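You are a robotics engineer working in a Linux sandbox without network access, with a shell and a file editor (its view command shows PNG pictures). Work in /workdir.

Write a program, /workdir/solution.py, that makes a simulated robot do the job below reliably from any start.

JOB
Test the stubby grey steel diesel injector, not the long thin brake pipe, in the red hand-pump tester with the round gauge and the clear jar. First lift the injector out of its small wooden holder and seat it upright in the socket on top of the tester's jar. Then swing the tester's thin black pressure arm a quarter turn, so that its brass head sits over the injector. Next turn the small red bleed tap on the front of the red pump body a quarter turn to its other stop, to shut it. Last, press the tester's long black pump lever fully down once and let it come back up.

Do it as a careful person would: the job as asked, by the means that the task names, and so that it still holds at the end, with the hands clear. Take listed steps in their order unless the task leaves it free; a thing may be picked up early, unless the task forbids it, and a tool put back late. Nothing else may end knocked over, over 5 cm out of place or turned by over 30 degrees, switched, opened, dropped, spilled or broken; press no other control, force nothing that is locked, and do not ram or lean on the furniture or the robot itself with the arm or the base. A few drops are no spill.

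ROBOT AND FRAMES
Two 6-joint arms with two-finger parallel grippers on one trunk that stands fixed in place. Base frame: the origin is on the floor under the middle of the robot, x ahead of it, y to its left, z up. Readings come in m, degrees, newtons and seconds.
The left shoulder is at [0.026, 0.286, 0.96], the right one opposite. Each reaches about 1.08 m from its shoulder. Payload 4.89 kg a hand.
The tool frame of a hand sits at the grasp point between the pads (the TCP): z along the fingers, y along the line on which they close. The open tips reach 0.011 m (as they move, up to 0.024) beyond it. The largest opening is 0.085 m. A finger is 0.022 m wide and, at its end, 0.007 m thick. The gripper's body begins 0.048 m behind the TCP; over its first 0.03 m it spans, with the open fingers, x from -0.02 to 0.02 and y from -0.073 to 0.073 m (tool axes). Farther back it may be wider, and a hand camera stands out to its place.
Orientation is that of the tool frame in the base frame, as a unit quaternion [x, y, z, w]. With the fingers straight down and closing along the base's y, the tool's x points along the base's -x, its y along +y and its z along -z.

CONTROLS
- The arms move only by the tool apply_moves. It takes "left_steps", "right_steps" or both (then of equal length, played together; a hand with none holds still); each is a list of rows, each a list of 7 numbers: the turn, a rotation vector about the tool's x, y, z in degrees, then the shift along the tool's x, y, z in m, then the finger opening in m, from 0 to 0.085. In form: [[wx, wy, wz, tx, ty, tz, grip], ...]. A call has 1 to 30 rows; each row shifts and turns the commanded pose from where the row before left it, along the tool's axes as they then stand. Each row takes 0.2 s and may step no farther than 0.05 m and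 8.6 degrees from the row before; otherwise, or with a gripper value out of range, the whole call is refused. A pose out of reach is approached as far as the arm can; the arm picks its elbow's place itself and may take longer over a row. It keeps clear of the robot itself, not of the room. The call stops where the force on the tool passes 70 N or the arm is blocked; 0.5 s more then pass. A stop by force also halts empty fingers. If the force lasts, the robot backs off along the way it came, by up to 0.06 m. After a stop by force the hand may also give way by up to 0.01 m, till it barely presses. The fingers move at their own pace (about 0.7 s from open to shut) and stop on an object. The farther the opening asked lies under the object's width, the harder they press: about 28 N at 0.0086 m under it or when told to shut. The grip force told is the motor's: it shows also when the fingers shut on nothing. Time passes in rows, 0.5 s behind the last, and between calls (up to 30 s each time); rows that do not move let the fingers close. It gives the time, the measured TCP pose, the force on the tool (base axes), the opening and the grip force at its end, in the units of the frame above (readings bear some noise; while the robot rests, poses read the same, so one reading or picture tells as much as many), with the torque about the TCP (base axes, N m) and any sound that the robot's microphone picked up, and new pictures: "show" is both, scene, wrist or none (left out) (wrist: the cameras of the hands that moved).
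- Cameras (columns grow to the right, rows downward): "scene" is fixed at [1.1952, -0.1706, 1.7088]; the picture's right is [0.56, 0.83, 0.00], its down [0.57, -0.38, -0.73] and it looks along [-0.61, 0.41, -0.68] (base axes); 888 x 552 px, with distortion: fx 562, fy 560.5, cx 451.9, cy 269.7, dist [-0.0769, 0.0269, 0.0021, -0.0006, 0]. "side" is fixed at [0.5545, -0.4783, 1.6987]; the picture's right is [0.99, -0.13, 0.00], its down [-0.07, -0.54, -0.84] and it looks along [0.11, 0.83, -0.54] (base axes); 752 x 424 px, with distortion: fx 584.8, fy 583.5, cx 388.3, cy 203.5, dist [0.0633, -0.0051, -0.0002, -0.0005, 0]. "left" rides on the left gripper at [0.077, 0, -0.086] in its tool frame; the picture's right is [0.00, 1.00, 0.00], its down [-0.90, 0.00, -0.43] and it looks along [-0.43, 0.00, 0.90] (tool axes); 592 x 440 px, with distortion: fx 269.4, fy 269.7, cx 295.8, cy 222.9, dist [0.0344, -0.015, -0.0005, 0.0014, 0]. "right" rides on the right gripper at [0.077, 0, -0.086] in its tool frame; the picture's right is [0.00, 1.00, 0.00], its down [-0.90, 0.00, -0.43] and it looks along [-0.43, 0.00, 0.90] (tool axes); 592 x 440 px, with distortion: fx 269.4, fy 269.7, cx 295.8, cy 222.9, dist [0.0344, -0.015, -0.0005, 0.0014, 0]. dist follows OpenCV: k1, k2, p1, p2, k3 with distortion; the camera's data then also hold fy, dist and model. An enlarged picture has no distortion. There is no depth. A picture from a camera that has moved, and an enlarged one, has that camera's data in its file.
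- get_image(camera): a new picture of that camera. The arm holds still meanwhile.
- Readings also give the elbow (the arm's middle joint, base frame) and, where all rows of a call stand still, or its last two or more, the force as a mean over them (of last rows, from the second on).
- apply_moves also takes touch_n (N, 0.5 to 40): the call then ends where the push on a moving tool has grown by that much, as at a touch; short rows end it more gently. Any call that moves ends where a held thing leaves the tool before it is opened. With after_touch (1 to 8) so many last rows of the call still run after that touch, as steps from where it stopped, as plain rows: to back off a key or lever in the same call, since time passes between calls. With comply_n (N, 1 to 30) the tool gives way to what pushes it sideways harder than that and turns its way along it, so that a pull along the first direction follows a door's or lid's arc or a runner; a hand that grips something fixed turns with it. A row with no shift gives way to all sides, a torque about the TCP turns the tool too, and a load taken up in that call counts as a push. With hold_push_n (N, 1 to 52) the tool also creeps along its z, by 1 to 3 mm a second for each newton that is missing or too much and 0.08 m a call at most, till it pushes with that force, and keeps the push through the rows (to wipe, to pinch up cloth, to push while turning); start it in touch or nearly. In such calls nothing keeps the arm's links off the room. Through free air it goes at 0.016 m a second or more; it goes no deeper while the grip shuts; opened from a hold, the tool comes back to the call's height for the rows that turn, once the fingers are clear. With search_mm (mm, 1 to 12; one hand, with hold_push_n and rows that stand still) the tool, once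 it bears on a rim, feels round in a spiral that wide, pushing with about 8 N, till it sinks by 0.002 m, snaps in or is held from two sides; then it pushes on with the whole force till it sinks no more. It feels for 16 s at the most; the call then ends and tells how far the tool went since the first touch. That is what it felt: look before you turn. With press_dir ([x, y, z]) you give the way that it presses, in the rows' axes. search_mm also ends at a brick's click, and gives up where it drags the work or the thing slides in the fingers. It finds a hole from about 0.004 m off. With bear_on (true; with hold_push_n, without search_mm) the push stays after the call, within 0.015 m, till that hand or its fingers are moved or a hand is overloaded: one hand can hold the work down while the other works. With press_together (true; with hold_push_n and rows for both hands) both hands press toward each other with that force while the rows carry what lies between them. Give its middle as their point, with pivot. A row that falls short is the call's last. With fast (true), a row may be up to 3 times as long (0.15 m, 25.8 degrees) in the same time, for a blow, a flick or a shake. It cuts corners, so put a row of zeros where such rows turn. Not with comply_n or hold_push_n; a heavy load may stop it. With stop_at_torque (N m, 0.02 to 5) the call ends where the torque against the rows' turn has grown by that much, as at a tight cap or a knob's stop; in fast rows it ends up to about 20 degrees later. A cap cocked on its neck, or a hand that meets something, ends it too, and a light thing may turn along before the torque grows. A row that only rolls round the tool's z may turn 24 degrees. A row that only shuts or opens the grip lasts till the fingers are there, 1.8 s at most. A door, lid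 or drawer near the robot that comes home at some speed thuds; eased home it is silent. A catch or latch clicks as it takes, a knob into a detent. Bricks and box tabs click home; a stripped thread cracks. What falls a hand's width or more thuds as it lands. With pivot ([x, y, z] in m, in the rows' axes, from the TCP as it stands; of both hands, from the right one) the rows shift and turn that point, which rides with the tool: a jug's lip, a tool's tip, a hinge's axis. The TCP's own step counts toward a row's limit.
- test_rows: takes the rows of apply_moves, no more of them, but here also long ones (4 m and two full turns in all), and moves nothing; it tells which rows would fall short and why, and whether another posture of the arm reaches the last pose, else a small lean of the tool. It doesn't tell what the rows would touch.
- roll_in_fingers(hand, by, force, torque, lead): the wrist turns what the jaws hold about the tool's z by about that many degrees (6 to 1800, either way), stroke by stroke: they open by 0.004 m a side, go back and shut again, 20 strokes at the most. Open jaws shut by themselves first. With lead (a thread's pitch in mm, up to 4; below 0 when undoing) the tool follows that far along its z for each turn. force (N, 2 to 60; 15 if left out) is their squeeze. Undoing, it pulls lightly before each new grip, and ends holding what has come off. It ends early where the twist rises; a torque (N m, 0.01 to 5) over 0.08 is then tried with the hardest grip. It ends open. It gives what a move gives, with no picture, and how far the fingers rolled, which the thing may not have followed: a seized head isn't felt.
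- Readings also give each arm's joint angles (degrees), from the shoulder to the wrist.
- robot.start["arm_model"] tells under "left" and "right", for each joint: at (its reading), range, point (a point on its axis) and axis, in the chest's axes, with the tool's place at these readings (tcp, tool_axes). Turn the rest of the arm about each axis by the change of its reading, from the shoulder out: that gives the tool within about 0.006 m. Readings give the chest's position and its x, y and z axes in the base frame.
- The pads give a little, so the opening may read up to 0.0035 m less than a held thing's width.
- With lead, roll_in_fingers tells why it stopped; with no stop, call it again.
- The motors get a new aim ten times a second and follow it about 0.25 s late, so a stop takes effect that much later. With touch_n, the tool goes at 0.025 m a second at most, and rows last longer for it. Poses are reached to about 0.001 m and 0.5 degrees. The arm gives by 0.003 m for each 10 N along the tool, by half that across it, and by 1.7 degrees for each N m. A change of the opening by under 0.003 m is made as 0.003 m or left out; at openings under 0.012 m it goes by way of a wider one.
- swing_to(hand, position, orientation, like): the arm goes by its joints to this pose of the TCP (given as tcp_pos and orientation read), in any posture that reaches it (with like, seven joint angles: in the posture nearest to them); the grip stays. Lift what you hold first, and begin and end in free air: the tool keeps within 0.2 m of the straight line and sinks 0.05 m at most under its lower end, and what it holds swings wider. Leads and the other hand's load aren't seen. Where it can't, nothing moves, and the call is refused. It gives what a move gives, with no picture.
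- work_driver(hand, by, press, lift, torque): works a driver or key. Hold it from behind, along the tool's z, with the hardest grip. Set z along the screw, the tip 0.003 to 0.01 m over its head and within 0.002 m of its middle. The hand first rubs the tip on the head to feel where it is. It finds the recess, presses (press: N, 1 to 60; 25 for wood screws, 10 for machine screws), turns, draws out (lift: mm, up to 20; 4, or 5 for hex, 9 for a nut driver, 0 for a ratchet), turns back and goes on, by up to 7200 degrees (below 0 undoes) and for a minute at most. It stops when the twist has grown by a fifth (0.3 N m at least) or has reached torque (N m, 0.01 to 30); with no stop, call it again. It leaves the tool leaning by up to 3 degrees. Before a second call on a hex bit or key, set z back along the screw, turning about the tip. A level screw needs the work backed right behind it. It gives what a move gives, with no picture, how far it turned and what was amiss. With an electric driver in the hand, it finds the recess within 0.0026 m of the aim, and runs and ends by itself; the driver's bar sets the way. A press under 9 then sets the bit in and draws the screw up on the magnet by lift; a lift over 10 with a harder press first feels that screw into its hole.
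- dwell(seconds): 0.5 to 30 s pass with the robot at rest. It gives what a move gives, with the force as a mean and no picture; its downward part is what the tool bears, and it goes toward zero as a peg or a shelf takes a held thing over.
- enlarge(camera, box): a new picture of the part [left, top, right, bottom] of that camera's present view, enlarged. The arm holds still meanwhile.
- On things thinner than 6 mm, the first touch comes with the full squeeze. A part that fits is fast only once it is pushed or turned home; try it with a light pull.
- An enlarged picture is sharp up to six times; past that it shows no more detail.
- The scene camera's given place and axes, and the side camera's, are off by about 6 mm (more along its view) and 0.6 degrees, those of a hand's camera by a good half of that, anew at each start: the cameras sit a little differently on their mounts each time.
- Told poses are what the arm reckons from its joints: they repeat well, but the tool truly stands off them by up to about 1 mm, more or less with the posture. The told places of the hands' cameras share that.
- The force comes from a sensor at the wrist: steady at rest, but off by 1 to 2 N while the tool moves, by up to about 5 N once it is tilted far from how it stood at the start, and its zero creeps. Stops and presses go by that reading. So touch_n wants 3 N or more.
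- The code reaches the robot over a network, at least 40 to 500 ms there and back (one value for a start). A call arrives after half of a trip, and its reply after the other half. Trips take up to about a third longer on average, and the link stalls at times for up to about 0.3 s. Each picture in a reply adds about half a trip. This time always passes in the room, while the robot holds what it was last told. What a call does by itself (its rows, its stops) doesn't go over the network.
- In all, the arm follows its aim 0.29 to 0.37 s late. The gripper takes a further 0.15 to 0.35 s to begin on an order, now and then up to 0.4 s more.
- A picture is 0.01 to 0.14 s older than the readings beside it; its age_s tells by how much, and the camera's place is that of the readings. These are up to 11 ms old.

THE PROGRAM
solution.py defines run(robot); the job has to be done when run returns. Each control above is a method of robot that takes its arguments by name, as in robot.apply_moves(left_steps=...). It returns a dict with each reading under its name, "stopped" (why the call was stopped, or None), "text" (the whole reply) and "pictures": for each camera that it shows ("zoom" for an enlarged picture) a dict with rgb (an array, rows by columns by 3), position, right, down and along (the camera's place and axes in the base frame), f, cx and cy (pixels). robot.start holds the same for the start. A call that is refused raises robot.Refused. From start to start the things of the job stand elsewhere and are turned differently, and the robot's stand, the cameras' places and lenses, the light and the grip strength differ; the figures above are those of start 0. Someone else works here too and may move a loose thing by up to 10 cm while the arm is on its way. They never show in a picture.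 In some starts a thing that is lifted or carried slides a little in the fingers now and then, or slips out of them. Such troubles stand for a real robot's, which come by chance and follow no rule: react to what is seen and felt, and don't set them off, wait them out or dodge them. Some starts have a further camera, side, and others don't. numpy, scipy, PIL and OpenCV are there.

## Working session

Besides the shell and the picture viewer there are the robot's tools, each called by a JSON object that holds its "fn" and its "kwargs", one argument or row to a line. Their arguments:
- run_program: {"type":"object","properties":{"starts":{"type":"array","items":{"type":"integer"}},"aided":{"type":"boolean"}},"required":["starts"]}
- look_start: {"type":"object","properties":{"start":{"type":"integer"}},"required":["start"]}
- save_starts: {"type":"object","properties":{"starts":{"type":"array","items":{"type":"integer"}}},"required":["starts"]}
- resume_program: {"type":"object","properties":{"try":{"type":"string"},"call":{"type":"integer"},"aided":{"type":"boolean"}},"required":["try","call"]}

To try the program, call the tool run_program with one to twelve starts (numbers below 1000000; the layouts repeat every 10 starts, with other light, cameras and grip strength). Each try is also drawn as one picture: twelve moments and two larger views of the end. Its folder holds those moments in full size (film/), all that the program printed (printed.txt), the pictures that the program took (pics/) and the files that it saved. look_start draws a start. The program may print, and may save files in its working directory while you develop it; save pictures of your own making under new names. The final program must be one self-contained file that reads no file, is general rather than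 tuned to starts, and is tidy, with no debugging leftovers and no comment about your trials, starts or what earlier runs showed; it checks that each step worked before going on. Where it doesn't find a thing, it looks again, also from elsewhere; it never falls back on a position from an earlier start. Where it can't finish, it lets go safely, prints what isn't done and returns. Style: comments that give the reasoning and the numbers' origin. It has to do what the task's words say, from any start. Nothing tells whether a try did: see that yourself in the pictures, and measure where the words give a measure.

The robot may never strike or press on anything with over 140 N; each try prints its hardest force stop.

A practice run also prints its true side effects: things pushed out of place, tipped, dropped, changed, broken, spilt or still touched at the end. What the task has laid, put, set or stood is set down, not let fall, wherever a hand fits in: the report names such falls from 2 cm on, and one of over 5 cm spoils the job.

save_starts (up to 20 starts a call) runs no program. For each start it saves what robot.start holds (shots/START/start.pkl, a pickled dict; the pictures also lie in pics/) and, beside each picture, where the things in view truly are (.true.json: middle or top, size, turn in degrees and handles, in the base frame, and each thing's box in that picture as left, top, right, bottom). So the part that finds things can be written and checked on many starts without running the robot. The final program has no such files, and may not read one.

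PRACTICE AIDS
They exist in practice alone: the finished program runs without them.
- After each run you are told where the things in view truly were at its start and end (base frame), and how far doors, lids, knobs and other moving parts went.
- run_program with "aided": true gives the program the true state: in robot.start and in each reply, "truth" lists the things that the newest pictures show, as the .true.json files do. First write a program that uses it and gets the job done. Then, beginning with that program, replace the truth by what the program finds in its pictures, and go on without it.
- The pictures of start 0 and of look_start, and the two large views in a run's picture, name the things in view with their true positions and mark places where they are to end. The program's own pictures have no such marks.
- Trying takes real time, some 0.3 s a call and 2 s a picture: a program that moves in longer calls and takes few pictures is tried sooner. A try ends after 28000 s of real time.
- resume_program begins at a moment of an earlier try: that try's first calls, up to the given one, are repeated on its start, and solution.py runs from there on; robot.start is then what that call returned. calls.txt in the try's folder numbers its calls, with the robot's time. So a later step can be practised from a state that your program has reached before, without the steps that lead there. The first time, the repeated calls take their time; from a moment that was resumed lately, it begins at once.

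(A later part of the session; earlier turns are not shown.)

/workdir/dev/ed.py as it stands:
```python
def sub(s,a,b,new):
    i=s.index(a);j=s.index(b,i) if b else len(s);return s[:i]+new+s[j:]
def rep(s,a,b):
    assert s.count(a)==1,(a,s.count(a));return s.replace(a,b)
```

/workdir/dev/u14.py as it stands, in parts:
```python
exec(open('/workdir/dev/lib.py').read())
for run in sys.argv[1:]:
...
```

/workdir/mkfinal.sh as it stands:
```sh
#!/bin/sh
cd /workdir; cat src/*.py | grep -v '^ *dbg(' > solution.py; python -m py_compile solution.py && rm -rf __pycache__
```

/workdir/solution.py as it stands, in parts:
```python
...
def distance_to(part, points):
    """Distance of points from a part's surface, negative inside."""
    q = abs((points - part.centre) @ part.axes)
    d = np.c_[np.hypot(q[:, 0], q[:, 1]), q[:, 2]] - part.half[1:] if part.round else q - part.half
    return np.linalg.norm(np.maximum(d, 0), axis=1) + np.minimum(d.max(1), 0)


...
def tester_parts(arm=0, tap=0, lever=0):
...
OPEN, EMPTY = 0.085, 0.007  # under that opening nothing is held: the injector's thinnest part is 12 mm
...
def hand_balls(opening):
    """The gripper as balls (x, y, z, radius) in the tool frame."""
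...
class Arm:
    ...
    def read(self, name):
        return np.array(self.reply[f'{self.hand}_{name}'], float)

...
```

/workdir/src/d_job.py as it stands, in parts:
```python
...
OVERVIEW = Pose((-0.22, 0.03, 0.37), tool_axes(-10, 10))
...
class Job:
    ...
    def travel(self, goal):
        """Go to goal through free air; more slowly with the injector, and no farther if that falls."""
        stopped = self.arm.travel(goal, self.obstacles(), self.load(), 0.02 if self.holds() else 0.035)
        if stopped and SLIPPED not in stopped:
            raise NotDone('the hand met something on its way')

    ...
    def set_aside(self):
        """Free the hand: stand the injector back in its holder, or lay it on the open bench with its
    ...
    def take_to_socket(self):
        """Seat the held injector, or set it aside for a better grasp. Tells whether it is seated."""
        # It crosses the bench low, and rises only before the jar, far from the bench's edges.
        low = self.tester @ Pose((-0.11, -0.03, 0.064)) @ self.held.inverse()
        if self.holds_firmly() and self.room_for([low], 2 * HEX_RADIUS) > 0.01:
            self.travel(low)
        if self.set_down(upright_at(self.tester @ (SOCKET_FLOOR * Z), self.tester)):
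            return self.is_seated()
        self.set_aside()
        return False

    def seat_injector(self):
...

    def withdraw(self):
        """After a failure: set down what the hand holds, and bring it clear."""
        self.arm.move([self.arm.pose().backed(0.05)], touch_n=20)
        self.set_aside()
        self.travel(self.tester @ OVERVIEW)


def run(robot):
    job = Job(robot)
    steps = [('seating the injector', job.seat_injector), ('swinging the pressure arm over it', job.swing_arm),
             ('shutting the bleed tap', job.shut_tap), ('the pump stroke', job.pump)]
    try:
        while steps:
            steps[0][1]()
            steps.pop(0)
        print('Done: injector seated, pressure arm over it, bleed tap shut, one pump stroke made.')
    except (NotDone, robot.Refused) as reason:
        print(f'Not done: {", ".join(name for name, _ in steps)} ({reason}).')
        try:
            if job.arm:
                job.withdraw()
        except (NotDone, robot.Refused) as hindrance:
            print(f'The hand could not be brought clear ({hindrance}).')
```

{"fn": "run_program", "kwargs": {
  "starts": [2060,3161,4262,5363,6464,7565,8666,9767,10868,11969]
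}}

```text
start 2060: the program ran to its end; ended at 226 s after 110 calls; force stops 0; side effects: none; picture: runs/024_start2060/film.png
truly, at the start (base frame, m): diesel injector middle [0.7, 0.228, 0.912], turned 0.0 degrees; diesel nozzle tester holder top [0.92, 0.17, 0.96], turned -90.0 degrees; diesel nozzle tester pressure pipe middle [0.98, 0.111, 1.06], turned to 0.0 degrees (shut 0.0, open 90.0); diesel nozzle tester bleed tap middle [0.848, 0.3, 0.975], turned to 90.0 degrees (shut 0.0, open 90.0); diesel nozzle tester pump lever middle [0.836, 0.37, 1.037], turned to -0.0 degrees (shut 0.0, open 35.0)
truly, at the end (base frame, m): diesel injector middle [0.919, 0.17, 1.0], turned -1.0 degrees; diesel nozzle tester holder top [0.92, 0.17, 0.96], turned -90.0 degrees; diesel nozzle tester pressure pipe middle [0.921, 0.17, 1.06], turned to 90.0 degrees (shut 0.0, open 90.0); diesel nozzle tester bleed tap middle [0.848, 0.275, 0.95], turned to -0.0 degrees (shut 0.0, open 90.0); diesel nozzle tester pump lever middle [0.836, 0.37, 1.037], turned to -0.0 degrees (shut 0.0, open 35.0); diesel nozzle tester sealing head middle [0.92, 0.17, 1.045], slid to 0.0022 (shut 0.0, open 0.008); diesel nozzle tester bar gauge needle middle [0.95, 0.261, 1.105], turned to 19.9 degrees (shut 0.0, open 270.0); nozzle holder middle [0.7, 0.198, 0.878], turned -90.0 degrees; springs drawer middle [0.802, 0.295, 0.745], slid to 0.0 (shut 0.0, open 0.351)
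truly, parts that move: diesel nozzle tester pressure pipe turns from 0 (shut) to 90 (open) degrees: 0 at the start, 0 to 90 on the way, 90 at the end; diesel nozzle tester bleed tap turns from 0 (shut) to 90 (open) degrees: 90 at the start, -0 to 90 on the way, -0 at the end; diesel nozzle tester pump lever turns from 0 (shut) to 35 (open) degrees: -0 at the start, -0 to 35 on the way, -0 at the end; diesel nozzle tester bar gauge needle turns from 0 (shut) to 270 (open) degrees: -0 at the start, -0 to 19.9 on the way, 19.9 at the end; diesel nozzle tester sealing head slides from 0 (shut) to 8 (open) mm: -0 at the start, -0 to 4.7 on the way, 2.2 at the end; springs drawer slides from 0 (shut) to 351 (open) mm: 0 at the start, 0 to 0 on the way, 0 at the end; pipe flaring press lever turns from 0 (shut) to 70 (open) degrees: -0 at the start, -0 to -0 on the way, -0 at the end; pipe flaring press punch slides from 0 (shut) to 44 (open) mm: -0 at the start, -0 to -0 on the way, -0 at the end
Done: injector seated, pressure arm over it, bleed tap shut, one pump stroke made.

start 3161: the program ran to its end; ended at 215 s after 107 calls; force stops 0; side effects: none; picture: runs/024_start3161/film.png
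truly, at the start (base frame, m): diesel injector middle [0.624, 0.058, 0.912], turned -45.0 degrees; diesel nozzle tester holder top [0.771, -0.106, 0.96], turned -135.0 degrees; diesel nozzle tester pressure pipe middle [0.771, -0.19, 1.06], turned to 0.0 degrees (shut 0.0, open 90.0); diesel nozzle tester bleed tap middle [0.812, 0.037, 0.975], turned to 90.0 degrees (shut 0.0, open 90.0); diesel nozzle tester pump lever middle [0.853, 0.096, 1.037], turned to -0.0 degrees (shut 0.0, open 35.0)
truly, at the end (base frame, m): diesel injector middle [0.77, -0.106, 1.0], turned -45.0 degrees; diesel nozzle tester holder top [0.771, -0.106, 0.96], turned -135.0 degrees; diesel nozzle tester pressure pipe middle [0.771, -0.106, 1.06], turned to 90.0 degrees (shut 0.0, open 90.0); diesel nozzle tester bleed tap middle [0.794, 0.019, 0.95], turned to -0.0 degrees (shut 0.0, open 90.0); diesel nozzle tester pump lever middle [0.853, 0.096, 1.037], turned to -0.0 degrees (shut 0.0, open 35.0); diesel nozzle tester bar gauge needle middle [0.856, -0.063, 1.105], turned to 20.3 degrees (shut 0.0, open 270.0); diesel nozzle tester sealing head middle [0.771, -0.106, 1.045], slid to 0.0022 (shut 0.0, open 0.008); nozzle holder middle [0.602, 0.037, 0.878], turned -135.0 degrees
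truly, parts that move: diesel nozzle tester pressure pipe turns from 0 (shut) to 90 (open) degrees: 0 at the start, 0 to 90 on the way, 90 at the end; diesel nozzle tester bleed tap turns from 0 (shut) to 90 (open) degrees: 90 at the start, -0 to 90 on the way, -0 at the end; diesel nozzle tester pump lever turns from 0 (shut) to 35 (open) degrees: -0 at the start, -0 to 35 on the way, -0 at the end; diesel nozzle tester bar gauge needle turns from 0 (shut) to 270 (open) degrees: -0 at the start, -0 to 20.3 on the way, 20.3 at the end; diesel nozzle tester sealing head slides from 0 (shut) to 8 (open) mm: -0 at the start, -0 to 5.2 on the way, 2.2 at the end; springs drawer slides from 0 (shut) to 351 (open) mm: 0 at the start, 0 to 0 on the way, 0 at the end; pipe flaring press lever turns from 0 (shut) to 70 (open) degrees: -0 at the start, -0 to -0 on the way, -0 at the end; pipe flaring press punch slides from 0 (shut) to 44 (open) mm: -0 at the start, -0 to -0 on the way, -0 at the end
Done: injector seated, pressure arm over it, bleed tap shut, one pump stroke made.

start 4262: the program ran to its end; ended at 188 s after 106 calls; force stops 0; side effects: none; picture: runs/024_start4262/film.png
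truly, at the start (base frame, m): diesel injector middle [0.65, 0.274, 0.912], turned 0.0 degrees; diesel nozzle tester holder top [0.87, 0.17, 0.96], turned -90.0 degrees; diesel nozzle tester pressure pipe middle [0.93, 0.111, 1.06], turned to 0.0 degrees (shut 0.0, open 90.0); diesel nozzle tester bleed tap middle [0.798, 0.3, 0.975], turned to 90.0 degrees (shut 0.0, open 90.0); diesel nozzle tester pump lever middle [0.786, 0.37, 1.037], turned to -0.0 degrees (shut 0.0, open 35.0)
truly, at the end (base frame, m): diesel injector middle [0.869, 0.171, 1.0], turned 1.0 degrees; diesel nozzle tester holder top [0.87, 0.17, 0.96], turned -90.0 degrees; diesel nozzle tester pressure pipe middle [0.871, 0.17, 1.06], turned to 90.0 degrees (shut 0.0, open 90.0); diesel nozzle tester bleed tap middle [0.798, 0.275, 0.95], turned to -0.0 degrees (shut 0.0, open 90.0); diesel nozzle tester pump lever middle [0.786, 0.37, 1.037], turned to -0.0 degrees (shut 0.0, open 35.0); diesel nozzle tester bar gauge needle middle [0.9, 0.261, 1.105], turned to 20.6 degrees (shut 0.0, open 270.0); diesel nozzle tester sealing head middle [0.87, 0.17, 1.045], slid to 0.0022 (shut 0.0, open 0.008); nozzle holder middle [0.65, 0.244, 0.878], turned -90.0 degrees
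truly, parts that move: diesel nozzle tester pressure pipe turns from 0 (shut) to 90 (open) degrees: 0 at the start, 0 to 90 on the way, 90 at the end; diesel nozzle tester bleed tap turns from 0 (shut) to 90 (open) degrees: 90 at the start, -0 to 90 on the way, -0 at the end; diesel nozzle tester pump lever turns from 0 (shut) to 35 (open) degrees: -0 at the start, -0 to 35 on the way, -0 at the end; diesel nozzle tester bar gauge needle turns from 0 (shut) to 270 (open) degrees: -0 at the start, -0 to 20.6 on the way, 20.6 at the end; diesel nozzle tester sealing head slides from 0 (shut) to 8 (open) mm: -0 at the start, -0 to 5.4 on the way, 2.2 at the end; springs drawer slides from 0 (shut) to 351 (open) mm: 0 at the start, 0 to 0 on the way, 0 at the end; pipe flaring press lever turns from 0 (shut) to 70 (open) degrees: -0 at the start, -0 to -0 on the way, -0 at the end; pipe flaring press punch slides from 0 (shut) to 44 (open) mm: -0 at the start, -0 to -0 on the way, -0 at the end
Done: injector seated, pressure arm over it, bleed tap shut, one pump stroke made.

start 5363: the program ran to its end; ended at 197 s after 106 calls; force stops 0; side effects: none; picture: runs/024_start5363/film.png
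truly, at the start (base frame, m): diesel injector middle [0.749, 0.1, 0.912], turned 0.0 degrees; diesel nozzle tester holder top [0.92, 0.17, 0.96], turned -90.0 degrees; diesel nozzle tester pressure pipe middle [0.98, 0.111, 1.06], turned to 0.0 degrees (shut 0.0, open 90.0); diesel nozzle tester bleed tap middle [0.848, 0.3, 0.975], turned to 90.0 degrees (shut 0.0, open 90.0); diesel nozzle tester pump lever middle [0.836, 0.37, 1.037], turned to -0.0 degrees (shut 0.0, open 35.0)
truly, at the end (base frame, m): diesel injector middle [0.92, 0.171, 1.0], turned -1.0 degrees; diesel nozzle tester holder top [0.92, 0.17, 0.96], turned -90.0 degrees; diesel nozzle tester pressure pipe middle [0.921, 0.17, 1.06], turned to 90.0 degrees (shut 0.0, open 90.0); diesel nozzle tester bleed tap middle [0.848, 0.275, 0.95], turned to -0.0 degrees (shut 0.0, open 90.0); diesel nozzle tester pump lever middle [0.836, 0.37, 1.037], turned to -0.0 degrees (shut 0.0, open 35.0); diesel nozzle tester bar gauge needle middle [0.95, 0.261, 1.105], turned to 19.9 degrees (shut 0.0, open 270.0); diesel nozzle tester sealing head middle [0.92, 0.17, 1.045], slid to 0.0022 (shut 0.0, open 0.008); nozzle holder middle [0.749, 0.07, 0.878], turned -90.0 degrees
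truly, parts that move: diesel nozzle tester pressure pipe turns from 0 (shut) to 90 (open) degrees: 0 at the start, 0 to 90 on the way, 90 at the end; diesel nozzle tester bleed tap turns from 0 (shut) to 90 (open) degrees: 90 at the start, -0 to 90 on the way, -0 at the end; diesel nozzle tester pump lever turns from 0 (shut) to 35 (open) degrees: -0 at the start, -0 to 35 on the way, -0 at the end; diesel nozzle tester sealing head slides from 0 (shut) to 8 (open) mm: -0 at the start, -0 to 6.4 on the way, 2.2 at the end; diesel nozzle tester bar gauge needle turns from 0 (shut) to 270 (open) degrees: -0 at the start, -0 to 19.9 on the way, 19.9 at the end; springs drawer slides from 0 (shut) to 351 (open) mm: 0 at the start, 0 to 0 on the way, 0 at the end; pipe flaring press lever turns from 0 (shut) to 70 (open) degrees: -0 at the start, -0 to -0 on the way, -0 at the end; pipe flaring press punch slides from 0 (shut) to 44 (open) mm: -0 at the start, -0 to -0 on the way, -0 at the end
Done: injector seated, pressure arm over it, bleed tap shut, one pump stroke made.

start 6464: the program ran to its end; ended at 198 s after 107 calls; force stops 0; side effects: none; picture: runs/024_start6464/film.png
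truly, at the start (base frame, m): diesel injector middle [0.61, 0.026, 0.912], turned -45.0 degrees; diesel nozzle tester holder top [0.841, -0.106, 0.96], turned -135.0 degrees; diesel nozzle tester pressure pipe middle [0.842, -0.19, 1.06], turned to 0.0 degrees (shut 0.0, open 90.0); diesel nozzle tester bleed tap middle [0.882, 0.037, 0.975], turned to 90.0 degrees (shut 0.0, open 90.0); diesel nozzle tester pump lever middle [0.924, 0.096, 1.037], turned to -0.0 degrees (shut 0.0, open 35.0)
truly, at the end (base frame, m): diesel injector middle [0.843, -0.106, 1.0], turned -45.0 degrees; diesel nozzle tester holder top [0.841, -0.106, 0.96], turned -135.0 degrees; diesel nozzle tester pressure pipe middle [0.842, -0.106, 1.06], turned to 90.0 degrees (shut 0.0, open 90.0); diesel nozzle tester bleed tap middle [0.865, 0.019, 0.95], turned to -0.0 degrees (shut 0.0, open 90.0); diesel nozzle tester pump lever middle [0.924, 0.096, 1.037], turned to -0.0 degrees (shut 0.0, open 35.0); diesel nozzle tester bar gauge needle middle [0.926, -0.063, 1.105], turned to 20.8 degrees (shut 0.0, open 270.0); diesel nozzle tester sealing head middle [0.841, -0.106, 1.045], slid to 0.0022 (shut 0.0, open 0.008); nozzle holder middle [0.589, 0.005, 0.878], turned -135.0 degrees
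truly, parts that move: diesel nozzle tester pressure pipe turns from 0 (shut) to 90 (open) degrees: 0 at the start, 0 to 90 on the way, 90 at the end; diesel nozzle tester bleed tap turns from 0 (shut) to 90 (open) degrees: 90 at the start, -0 to 90 on the way, -0 at the end; diesel nozzle tester pump lever turns from 0 (shut) to 35 (open) degrees: -0 at the start, -0 to 35 on the way, -0 at the end; diesel nozzle tester bar gauge needle turns from 0 (shut) to 270 (open) degrees: -0 at the start, -0 to 20.8 on the way, 20.8 at the end; diesel nozzle tester sealing head slides from 0 (shut) to 8 (open) mm: -0 at the start, -0 to 5.5 on the way, 2.2 at the end; springs drawer slides from 0 (shut) to 351 (open) mm: 0 at the start, 0 to 0 on the way, 0 at the end; pipe flaring press lever turns from 0 (shut) to 70 (open) degrees: -0 at the start, -0 to -0 on the way, -0 at the end; pipe flaring press punch slides from 0 (shut) to 44 (open) mm: -0 at the start, -0 to -0 on the way, -0 at the end
Done: injector seated, pressure arm over it, bleed tap shut, one pump stroke made.

start 7565: the program ran to its end; ended at 183 s after 107 calls; force stops 0; side effects: none; picture: runs/024_start7565/film.png
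truly, at the start (base frame, m): diesel injector middle [0.678, 0.112, 0.912], turned -45.0 degrees; diesel nozzle tester holder top [0.841, -0.035, 0.96], turned -135.0 degrees; diesel nozzle tester pressure pipe middle [0.842, -0.12, 1.06], turned to 0.0 degrees (shut 0.0, open 90.0); diesel nozzle tester bleed tap middle [0.882, 0.107, 0.975], turned to 90.0 degrees (shut 0.0, open 90.0); diesel nozzle tester pump lever middle [0.924, 0.166, 1.037], turned to -0.0 degrees (shut 0.0, open 35.0)
truly, at the end (base frame, m): diesel injector middle [0.841, -0.034, 1.0], turned -45.0 degrees; diesel nozzle tester holder top [0.841, -0.035, 0.96], turned -135.0 degrees; diesel nozzle tester pressure pipe middle [0.842, -0.036, 1.06], turned to 90.0 degrees (shut 0.0, open 90.0); diesel nozzle tester bleed tap middle [0.865, 0.09, 0.95], turned to -0.0 degrees (shut 0.0, open 90.0); diesel nozzle tester pump lever middle [0.924, 0.166, 1.037], turned to -0.0 degrees (shut 0.0, open 35.0); diesel nozzle tester bar gauge needle middle [0.926, 0.008, 1.105], turned to 20.6 degrees (shut 0.0, open 270.0); diesel nozzle tester sealing head middle [0.841, -0.035, 1.045], slid to 0.0022 (shut 0.0, open 0.008); nozzle holder middle [0.657, 0.091, 0.878], turned -135.0 degrees
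truly, parts that move: diesel nozzle tester pressure pipe turns from 0 (shut) to 90 (open) degrees: 0 at the start, 0 to 90 on the way, 90 at the end; diesel nozzle tester bleed tap turns from 0 (shut) to 90 (open) degrees: 90 at the start, -0 to 90 on the way, -0 at the end; diesel nozzle tester pump lever turns from 0 (shut) to 35 (open) degrees: -0 at the start, -0 to 35 on the way, -0 at the end; diesel nozzle tester sealing head slides from 0 (shut) to 8 (open) mm: -0 at the start, -0 to 5.1 on the way, 2.2 at the end; diesel nozzle tester bar gauge needle turns from 0 (shut) to 270 (open) degrees: -0 at the start, -0 to 20.6 on the way, 20.6 at the end; springs drawer slides from 0 (shut) to 351 (open) mm: 0 at the start, 0 to 0 on the way, 0 at the end; pipe flaring press lever turns from 0 (shut) to 70 (open) degrees: -0 at the start, -0 to -0 on the way, -0 at the end; pipe flaring press punch slides from 0 (shut) to 44 (open) mm: -0 at the start, -0 to -0 on the way, -0 at the end
Done: injector seated, pressure arm over it, bleed tap shut, one pump stroke made.

start 8666: the program ran to its end; ended at 195 s after 107 calls; force stops 0; side effects: none; picture: runs/024_start8666/film.png
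truly, at the start (base frame, m): diesel injector middle [0.555, -0.413, 0.912], turned -45.0 degrees; diesel nozzle tester holder top [0.736, -0.495, 0.96], turned -135.0 degrees; diesel nozzle tester pressure pipe middle [0.736, -0.579, 1.06], turned to 0.0 degrees (shut 0.0, open 90.0); diesel nozzle tester bleed tap middle [0.777, -0.352, 0.975], turned to 90.0 degrees (shut 0.0, open 90.0); diesel nozzle tester pump lever middle [0.818, -0.293, 1.037], turned to -0.0 degrees (shut 0.0, open 35.0)
truly, at the end (base frame, m): diesel injector middle [0.736, -0.494, 1.0], turned -45.0 degrees; diesel nozzle tester holder top [0.736, -0.495, 0.96], turned -135.0 degrees; diesel nozzle tester pressure pipe middle [0.736, -0.495, 1.06], turned to 90.0 degrees (shut 0.0, open 90.0); diesel nozzle tester bleed tap middle [0.759, -0.369, 0.95], turned to -0.0 degrees (shut 0.0, open 90.0); diesel nozzle tester pump lever middle [0.818, -0.293, 1.037], turned to -0.0 degrees (shut 0.0, open 35.0); diesel nozzle tester bar gauge needle middle [0.82, -0.451, 1.105], turned to 20.7 degrees (shut 0.0, open 270.0); diesel nozzle tester sealing head middle [0.736, -0.495, 1.045], slid to 0.0022 (shut 0.0, open 0.008); nozzle holder middle [0.534, -0.435, 0.878], turned -135.0 degrees
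truly, parts that move: diesel nozzle tester pressure pipe turns from 0 (shut) to 90 (open) degrees: 0 at the start, 0 to 90 on the way, 90 at the end; diesel nozzle tester bleed tap turns from 0 (shut) to 90 (open) degrees: 90 at the start, -0 to 90 on the way, -0 at the end; diesel nozzle tester pump lever turns from 0 (shut) to 35 (open) degrees: -0 at the start, -0 to 35 on the way, -0 at the end; diesel nozzle tester sealing head slides from 0 (shut) to 8 (open) mm: -0 at the start, -0 to 6.5 on the way, 2.2 at the end; diesel nozzle tester bar gauge needle turns from 0 (shut) to 270 (open) degrees: -0 at the start, -0 to 20.7 on the way, 20.7 at the end; springs drawer slides from 0 (shut) to 351 (open) mm: 0 at the start, 0 to 0 on the way, 0 at the end; pipe flaring press lever turns from 0 (shut) to 70 (open) degrees: -0 at the start, -0 to -0 on the way, -0 at the end; pipe flaring press punch slides from 0 (shut) to 44 (open) mm: -0 at the start, -0 to -0 on the way, -0 at the end
Done: injector seated, pressure arm over it, bleed tap shut, one pump stroke made.

start 9767: the program ran to its end; ended at 208 s after 106 calls; force stops 0; side effects: none; picture: runs/024_start9767/film.png
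truly, at the start (base frame, m): diesel injector middle [0.583, 0.1, 0.912], turned 0.0 degrees; diesel nozzle tester holder top [0.87, 0.17, 0.96], turned -90.0 degrees; diesel nozzle tester pressure pipe middle [0.93, 0.111, 1.06], turned to 0.0 degrees (shut 0.0, open 90.0); diesel nozzle tester bleed tap middle [0.798, 0.3, 0.975], turned to 90.0 degrees (shut 0.0, open 90.0); diesel nozzle tester pump lever middle [0.786, 0.37, 1.037], turned to -0.0 degrees (shut 0.0, open 35.0)
truly, at the end (base frame, m): diesel injector middle [0.868, 0.17, 1.0], turned 0.0 degrees; diesel nozzle tester holder top [0.87, 0.17, 0.96], turned -90.0 degrees; diesel nozzle tester pressure pipe middle [0.871, 0.17, 1.06], turned to 90.0 degrees (shut 0.0, open 90.0); diesel nozzle tester bleed tap middle [0.798, 0.275, 0.95], turned to -0.0 degrees (shut 0.0, open 90.0); diesel nozzle tester pump lever middle [0.786, 0.37, 1.037], turned to -0.0 degrees (shut 0.0, open 35.0); diesel nozzle tester bar gauge needle middle [0.9, 0.261, 1.105], turned to 20.4 degrees (shut 0.0, open 270.0); diesel nozzle tester sealing head middle [0.87, 0.17, 1.045], slid to 0.0022 (shut 0.0, open 0.008); nozzle holder middle [0.583, 0.07, 0.878], turned -90.0 degrees
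truly, parts that move: diesel nozzle tester pressure pipe turns from 0 (shut) to 90 (open) degrees: 0 at the start, 0 to 90 on the way, 90 at the end; diesel nozzle tester bleed tap turns from 0 (shut) to 90 (open) degrees: 90 at the start, -0 to 90 on the way, -0 at the end; diesel nozzle tester pump lever turns from 0 (shut) to 35 (open) degrees: -0 at the start, -0 to 35 on the way, -0 at the end; diesel nozzle tester bar gauge needle turns from 0 (shut) to 270 (open) degrees: -0 at the start, -0 to 20.4 on the way, 20.4 at the end; diesel nozzle tester sealing head slides from 0 (shut) to 8 (open) mm: -0 at the start, -0 to 4.7 on the way, 2.2 at the end; springs drawer slides from 0 (shut) to 351 (open) mm: 0 at the start, 0 to 0 on the way, 0 at the end; pipe flaring press lever turns from 0 (shut) to 70 (open) degrees: -0 at the start, -0 to -0 on the way, -0 at the end; pipe flaring press punch slides from 0 (shut) to 44 (open) mm: -0 at the start, -0 to -0 on the way, -0 at the end
Done: injector seated, pressure arm over it, bleed tap shut, one pump stroke made.

start 10868: the program ran to its end; ended at 192 s after 106 calls; force stops 0; side effects: none; picture: runs/024_start10868/film.png
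truly, at the start (base frame, m): diesel injector middle [0.7, 0.206, 0.912], turned 0.0 degrees; diesel nozzle tester holder top [0.92, 0.17, 0.96], turned -90.0 degrees; diesel nozzle tester pressure pipe middle [0.98, 0.111, 1.06], turned to 0.0 degrees (shut 0.0, open 90.0); diesel nozzle tester bleed tap middle [0.848, 0.3, 0.975], turned to 90.0 degrees (shut 0.0, open 90.0); diesel nozzle tester pump lever middle [0.836, 0.37, 1.037], turned to -0.0 degrees (shut 0.0, open 35.0)
truly, at the end (base frame, m): diesel injector middle [0.919, 0.169, 1.0], turned 0.0 degrees; diesel nozzle tester holder top [0.92, 0.17, 0.96], turned -90.0 degrees; diesel nozzle tester pressure pipe middle [0.921, 0.17, 1.06], turned to 90.0 degrees (shut 0.0, open 90.0); diesel nozzle tester bleed tap middle [0.848, 0.275, 0.95], turned to -0.0 degrees (shut 0.0, open 90.0); diesel nozzle tester pump lever middle [0.836, 0.37, 1.037], turned to -0.0 degrees (shut 0.0, open 35.0); diesel nozzle tester bar gauge needle middle [0.95, 0.261, 1.105], turned to 20.8 degrees (shut 0.0, open 270.0); diesel nozzle tester sealing head middle [0.92, 0.17, 1.045], slid to 0.0022 (shut 0.0, open 0.008); nozzle holder middle [0.7, 0.176, 0.878], turned -90.0 degrees
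truly, parts that move: diesel nozzle tester pressure pipe turns from 0 (shut) to 90 (open) degrees: 0 at the start, 0 to 90 on the way, 90 at the end; diesel nozzle tester bleed tap turns from 0 (shut) to 90 (open) degrees: 90 at the start, -0 to 90 on the way, -0 at the end; diesel nozzle tester pump lever turns from 0 (shut) to 35 (open) degrees: -0 at the start, -0 to 35 on the way, -0 at the end; diesel nozzle tester sealing head slides from 0 (shut) to 8 (open) mm: -0 at the start, -0 to 4 on the way, 2.2 at the end; diesel nozzle tester bar gauge needle turns from 0 (shut) to 270 (open) degrees: -0 at the start, -0 to 20.8 on the way, 20.8 at the end; springs drawer slides from 0 (shut) to 351 (open) mm: 0 at the start, 0 to 0 on the way, 0 at the end; pipe flaring press lever turns from 0 (shut) to 70 (open) degrees: -0 at the start, -0 to -0 on the way, -0 at the end; pipe flaring press punch slides from 0 (shut) to 44 (open) mm: -0 at the start, -0 to -0 on the way, -0 at the end
Done: injector seated, pressure arm over it, bleed tap shut, one pump stroke made.

start 11969: the program ran to its end; ended at 189 s after 106 calls; force stops 0; side effects: none; picture: runs/024_start11969/film.png
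truly, at the start (base frame, m): diesel injector middle [0.598, -0.038, 0.912], turned -45.0 degrees; diesel nozzle tester holder top [0.771, -0.177, 0.96], turned -135.0 degrees; diesel nozzle tester pressure pipe middle [0.771, -0.261, 1.06], turned to 0.0 degrees (shut 0.0, open 90.0); diesel nozzle tester bleed tap middle [0.812, -0.034, 0.975], turned to 90.0 degrees (shut 0.0, open 90.0); diesel nozzle tester pump lever middle [0.853, 0.025, 1.037], turned to -0.0 degrees (shut 0.0, open 35.0)
truly, at the end (base frame, m): diesel injector middle [0.771, -0.176, 1.0], turned -45.0 degrees; diesel nozzle tester holder top [0.771, -0.177, 0.96], turned -135.0 degrees; diesel nozzle tester pressure pipe middle [0.771, -0.177, 1.06], turned to 90.0 degrees (shut 0.0, open 90.0); diesel nozzle tester bleed tap middle [0.794, -0.052, 0.95], turned to -0.0 degrees (shut 0.0, open 90.0); diesel nozzle tester pump lever middle [0.853, 0.025, 1.037], turned to -0.0 degrees (shut 0.0, open 35.0); diesel nozzle tester bar gauge needle middle [0.856, -0.134, 1.105], turned to 20.6 degrees (shut 0.0, open 270.0); diesel nozzle tester sealing head middle [0.771, -0.177, 1.045], slid to 0.0022 (shut 0.0, open 0.008); nozzle holder middle [0.577, -0.059, 0.878], turned -135.0 degrees
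truly, parts that move: diesel nozzle tester pressure pipe turns from 0 (shut) to 90 (open) degrees: 0 at the start, 0 to 90 on the way, 90 at the end; diesel nozzle tester bleed tap turns from 0 (shut) to 90 (open) degrees: 90 at the start, -0 to 90 on the way, -0 at the end; diesel nozzle tester pump lever turns from 0 (shut) to 35 (open) degrees: -0 at the start, -0 to 35 on the way, -0 at the end; diesel nozzle tester bar gauge needle turns from 0 (shut) to 270 (open) degrees: -0 at the start, -0 to 20.6 on the way, 20.6 at the end; diesel nozzle tester sealing head slides from 0 (shut) to 8 (open) mm: -0 at the start, -0 to 5.9 on the way, 2.2 at the end; springs drawer slides from 0 (shut) to 351 (open) mm: 0 at the start, 0 to 0 on the way, 0 at the end; pipe flaring press lever turns from 0 (shut) to 70 (open) degrees: -0 at the start, -0 to -0 on the way, -0 at the end; pipe flaring press punch slides from 0 (shut) to 44 (open) mm: -0 at the start, -0 to -0 on the way, -0 at the end
Done: injector seated, pressure arm over it, bleed tap shut, one pump stroke made.
```

```bash
cd /workdir && for r in 2060 10868 3161; do echo $r; awk '{printf "%s", substr($4,1,1)}' runs/024_start$r/calls.txt; echo; done; md5sum solution.py runs/024_start2060/solution.py; ls runs/024_start2060/pics/*.png | sed 's/.*\///' | tr '\n' ' '
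```

```text
2060
adgadgadgeaadgadgaadgeaadgeaaaadgeaaaaaaaaaaadgeaaaaaaaaaaaaadgeadgeaaaaaaaaaaaaaadgeaaaaaaaaaaaaaaaaaadgeadge
10868
adgadgadgeaadgadgaadgeaadgeaaaadgeaaaaaaaaaaadgeaaaaaaaaaaaaadgeadgeaaaaaaaaaaaaaadgeaaaaaaaaaaaaaaaaaadge
3161
adgadgadgeaadgadgaadgeaadgeaaaadgeaaaaaaaaaaadgeaaaaaaaaaaaaadgeadgeaaaaaaaaaaaaaadgeaaaaaaaaaaaaaaaaaaadge
4fc8535785a7eb949113207ee7ab1ca9  solution.py
4fc8535785a7eb949113207ee7ab1ca9  runs/024_start2060/solution.py
000_left.png 000_right.png 000_scene.png 000_side.png 004_left.png 008_left.png 012_left.png 013_zoom.png 018_left.png 022_left.png 027_left.png 028_zoom.png 034_left.png 035_zoom.png 043_left.png 044_zoom.png 062_left.png 063_zoom.png 082_left.png 083_zoom.png 087_left.png 088_zoom.png 108_left.png 109_zoom.png 133_left.png 134_zoom.png 138_left.png 139_zoom.png 
```

View /workdir/runs/024_start2060/film.png

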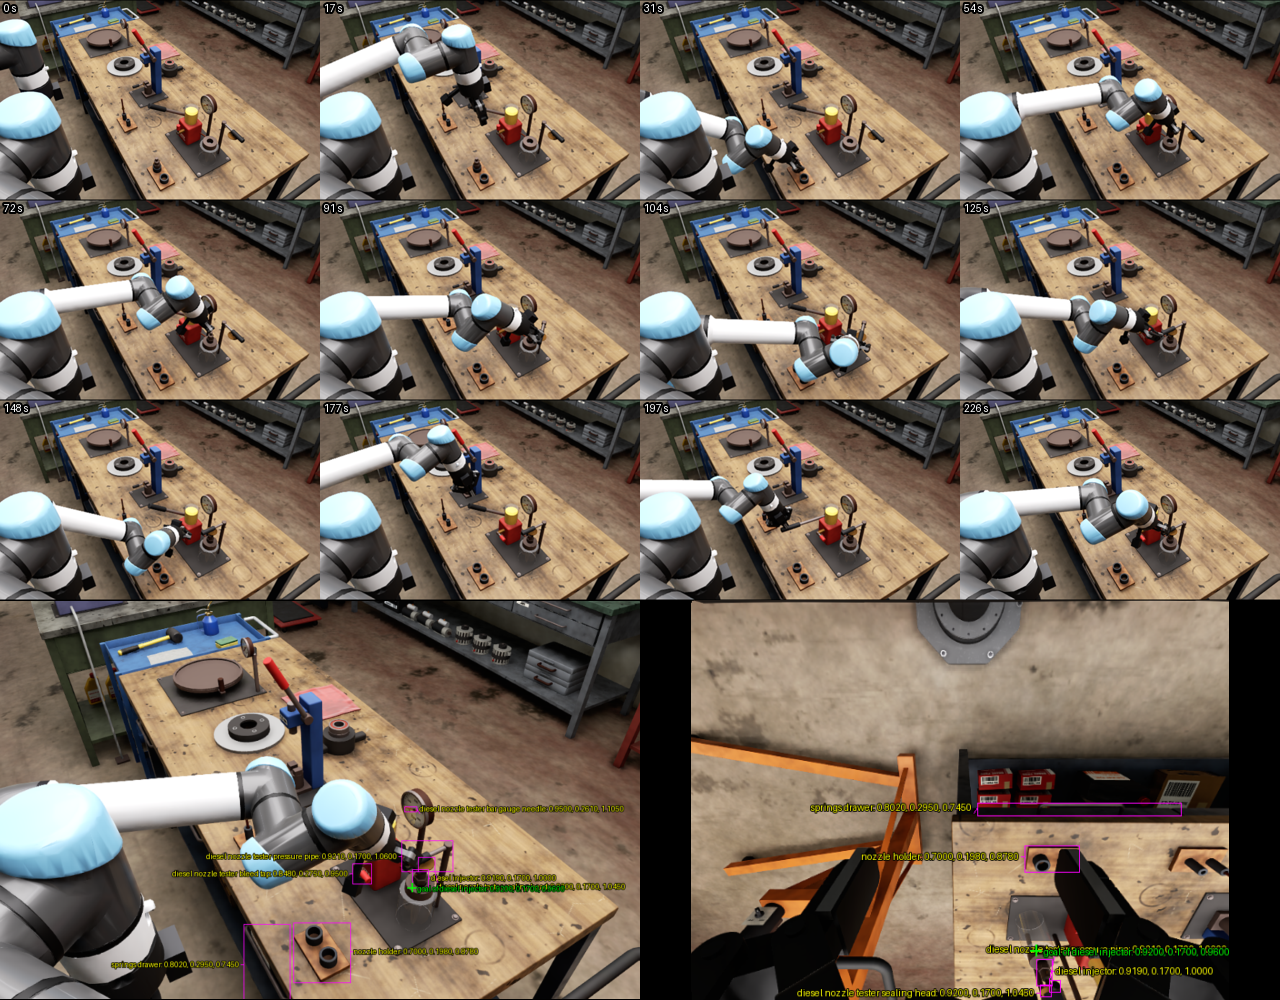

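```bash
cd /workdir && python - <<'E'
exec(open('dev/ed.py').read())
p='src/d_job.py'; s=open(p).read()
s=rep(s,'''    def withdraw(self):
''','''    def stand_back(self):
        """Leave the hand over 20 cm from everything that it has worked on."""
        self.travel(self.tester @ OVERVIEW)

    def withdraw(self):
''')
s=rep(s,'''        self.set_aside()
        self.travel(self.tester @ OVERVIEW)
''','''        self.set_aside()
        self.stand_back()
''')
s=rep(s,'''    steps = [('seating the injector', job.seat_injector), ('swinging the pressure arm over it', job.swing_arm),
             ('shutting the bleed tap', job.shut_tap), ('the pump stroke', job.pump)]
''','''    steps = [('seating the injector', job.seat_injector),
             ('swinging the pressure arm over it', job.swing_arm),
             ('shutting the bleed tap', job.shut_tap),
             ('the pump stroke', job.pump),
             ('bringing the hand clear', job.stand_back)]
''')
open(p,'w').write(s)
exec(open('dev/lib.py').read())
b=hand_balls(OPEN); P=OVERVIEW@b[:,:3]
print('gap at end', min((distance_to(q,P)-b[:,3]).min() for q in tester_parts(90,90,0)))
E
./mkfinal.sh && cp solution.py dev/final_v3.py; awk 'length>116' solution.py | wc -l; grep -c "dbg\|truth\|pickle" solution.py; md5sum solution.py; tail -34 solution.py
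```

```text
gap at end 0.16957027014684317
0
0
4575187ba828364063e5ae0217b47772  solution.py
            raise NotDone('the lever did not go fully down')
        if self.read_angle(LEVER, (OVERVIEW, CLOSE_VIEW)) > AT_STOP:
            raise NotDone('the lever did not come back up')

    def stand_back(self):
        """Leave the hand over 20 cm from everything that it has worked on."""
        self.travel(self.tester @ OVERVIEW)

    def withdraw(self):
        """After a failure: set down what the hand holds, and bring it clear."""
        self.arm.move([self.arm.pose().backed(0.05)], touch_n=20)
        self.set_aside()
        self.stand_back()


def run(robot):
    job = Job(robot)
    steps = [('seating the injector', job.seat_injector),
             ('swinging the pressure arm over it', job.swing_arm),
             ('shutting the bleed tap', job.shut_tap),
             ('the pump stroke', job.pump),
             ('bringing the hand clear', job.stand_back)]
    try:
        while steps:
            steps[0][1]()
            steps.pop(0)
        print('Done: injector seated, pressure arm over it, bleed tap shut, one pump stroke made.')
    except (NotDone, robot.Refused) as reason:
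        print(f'Not done: {", ".join(name for name, _ in steps)} ({reason}).')
        try:
            if job.arm:
                job.withdraw()
        except (NotDone, robot.Refused) as hindrance:
            print(f'The hand could not be brought clear ({hindrance}).')
```

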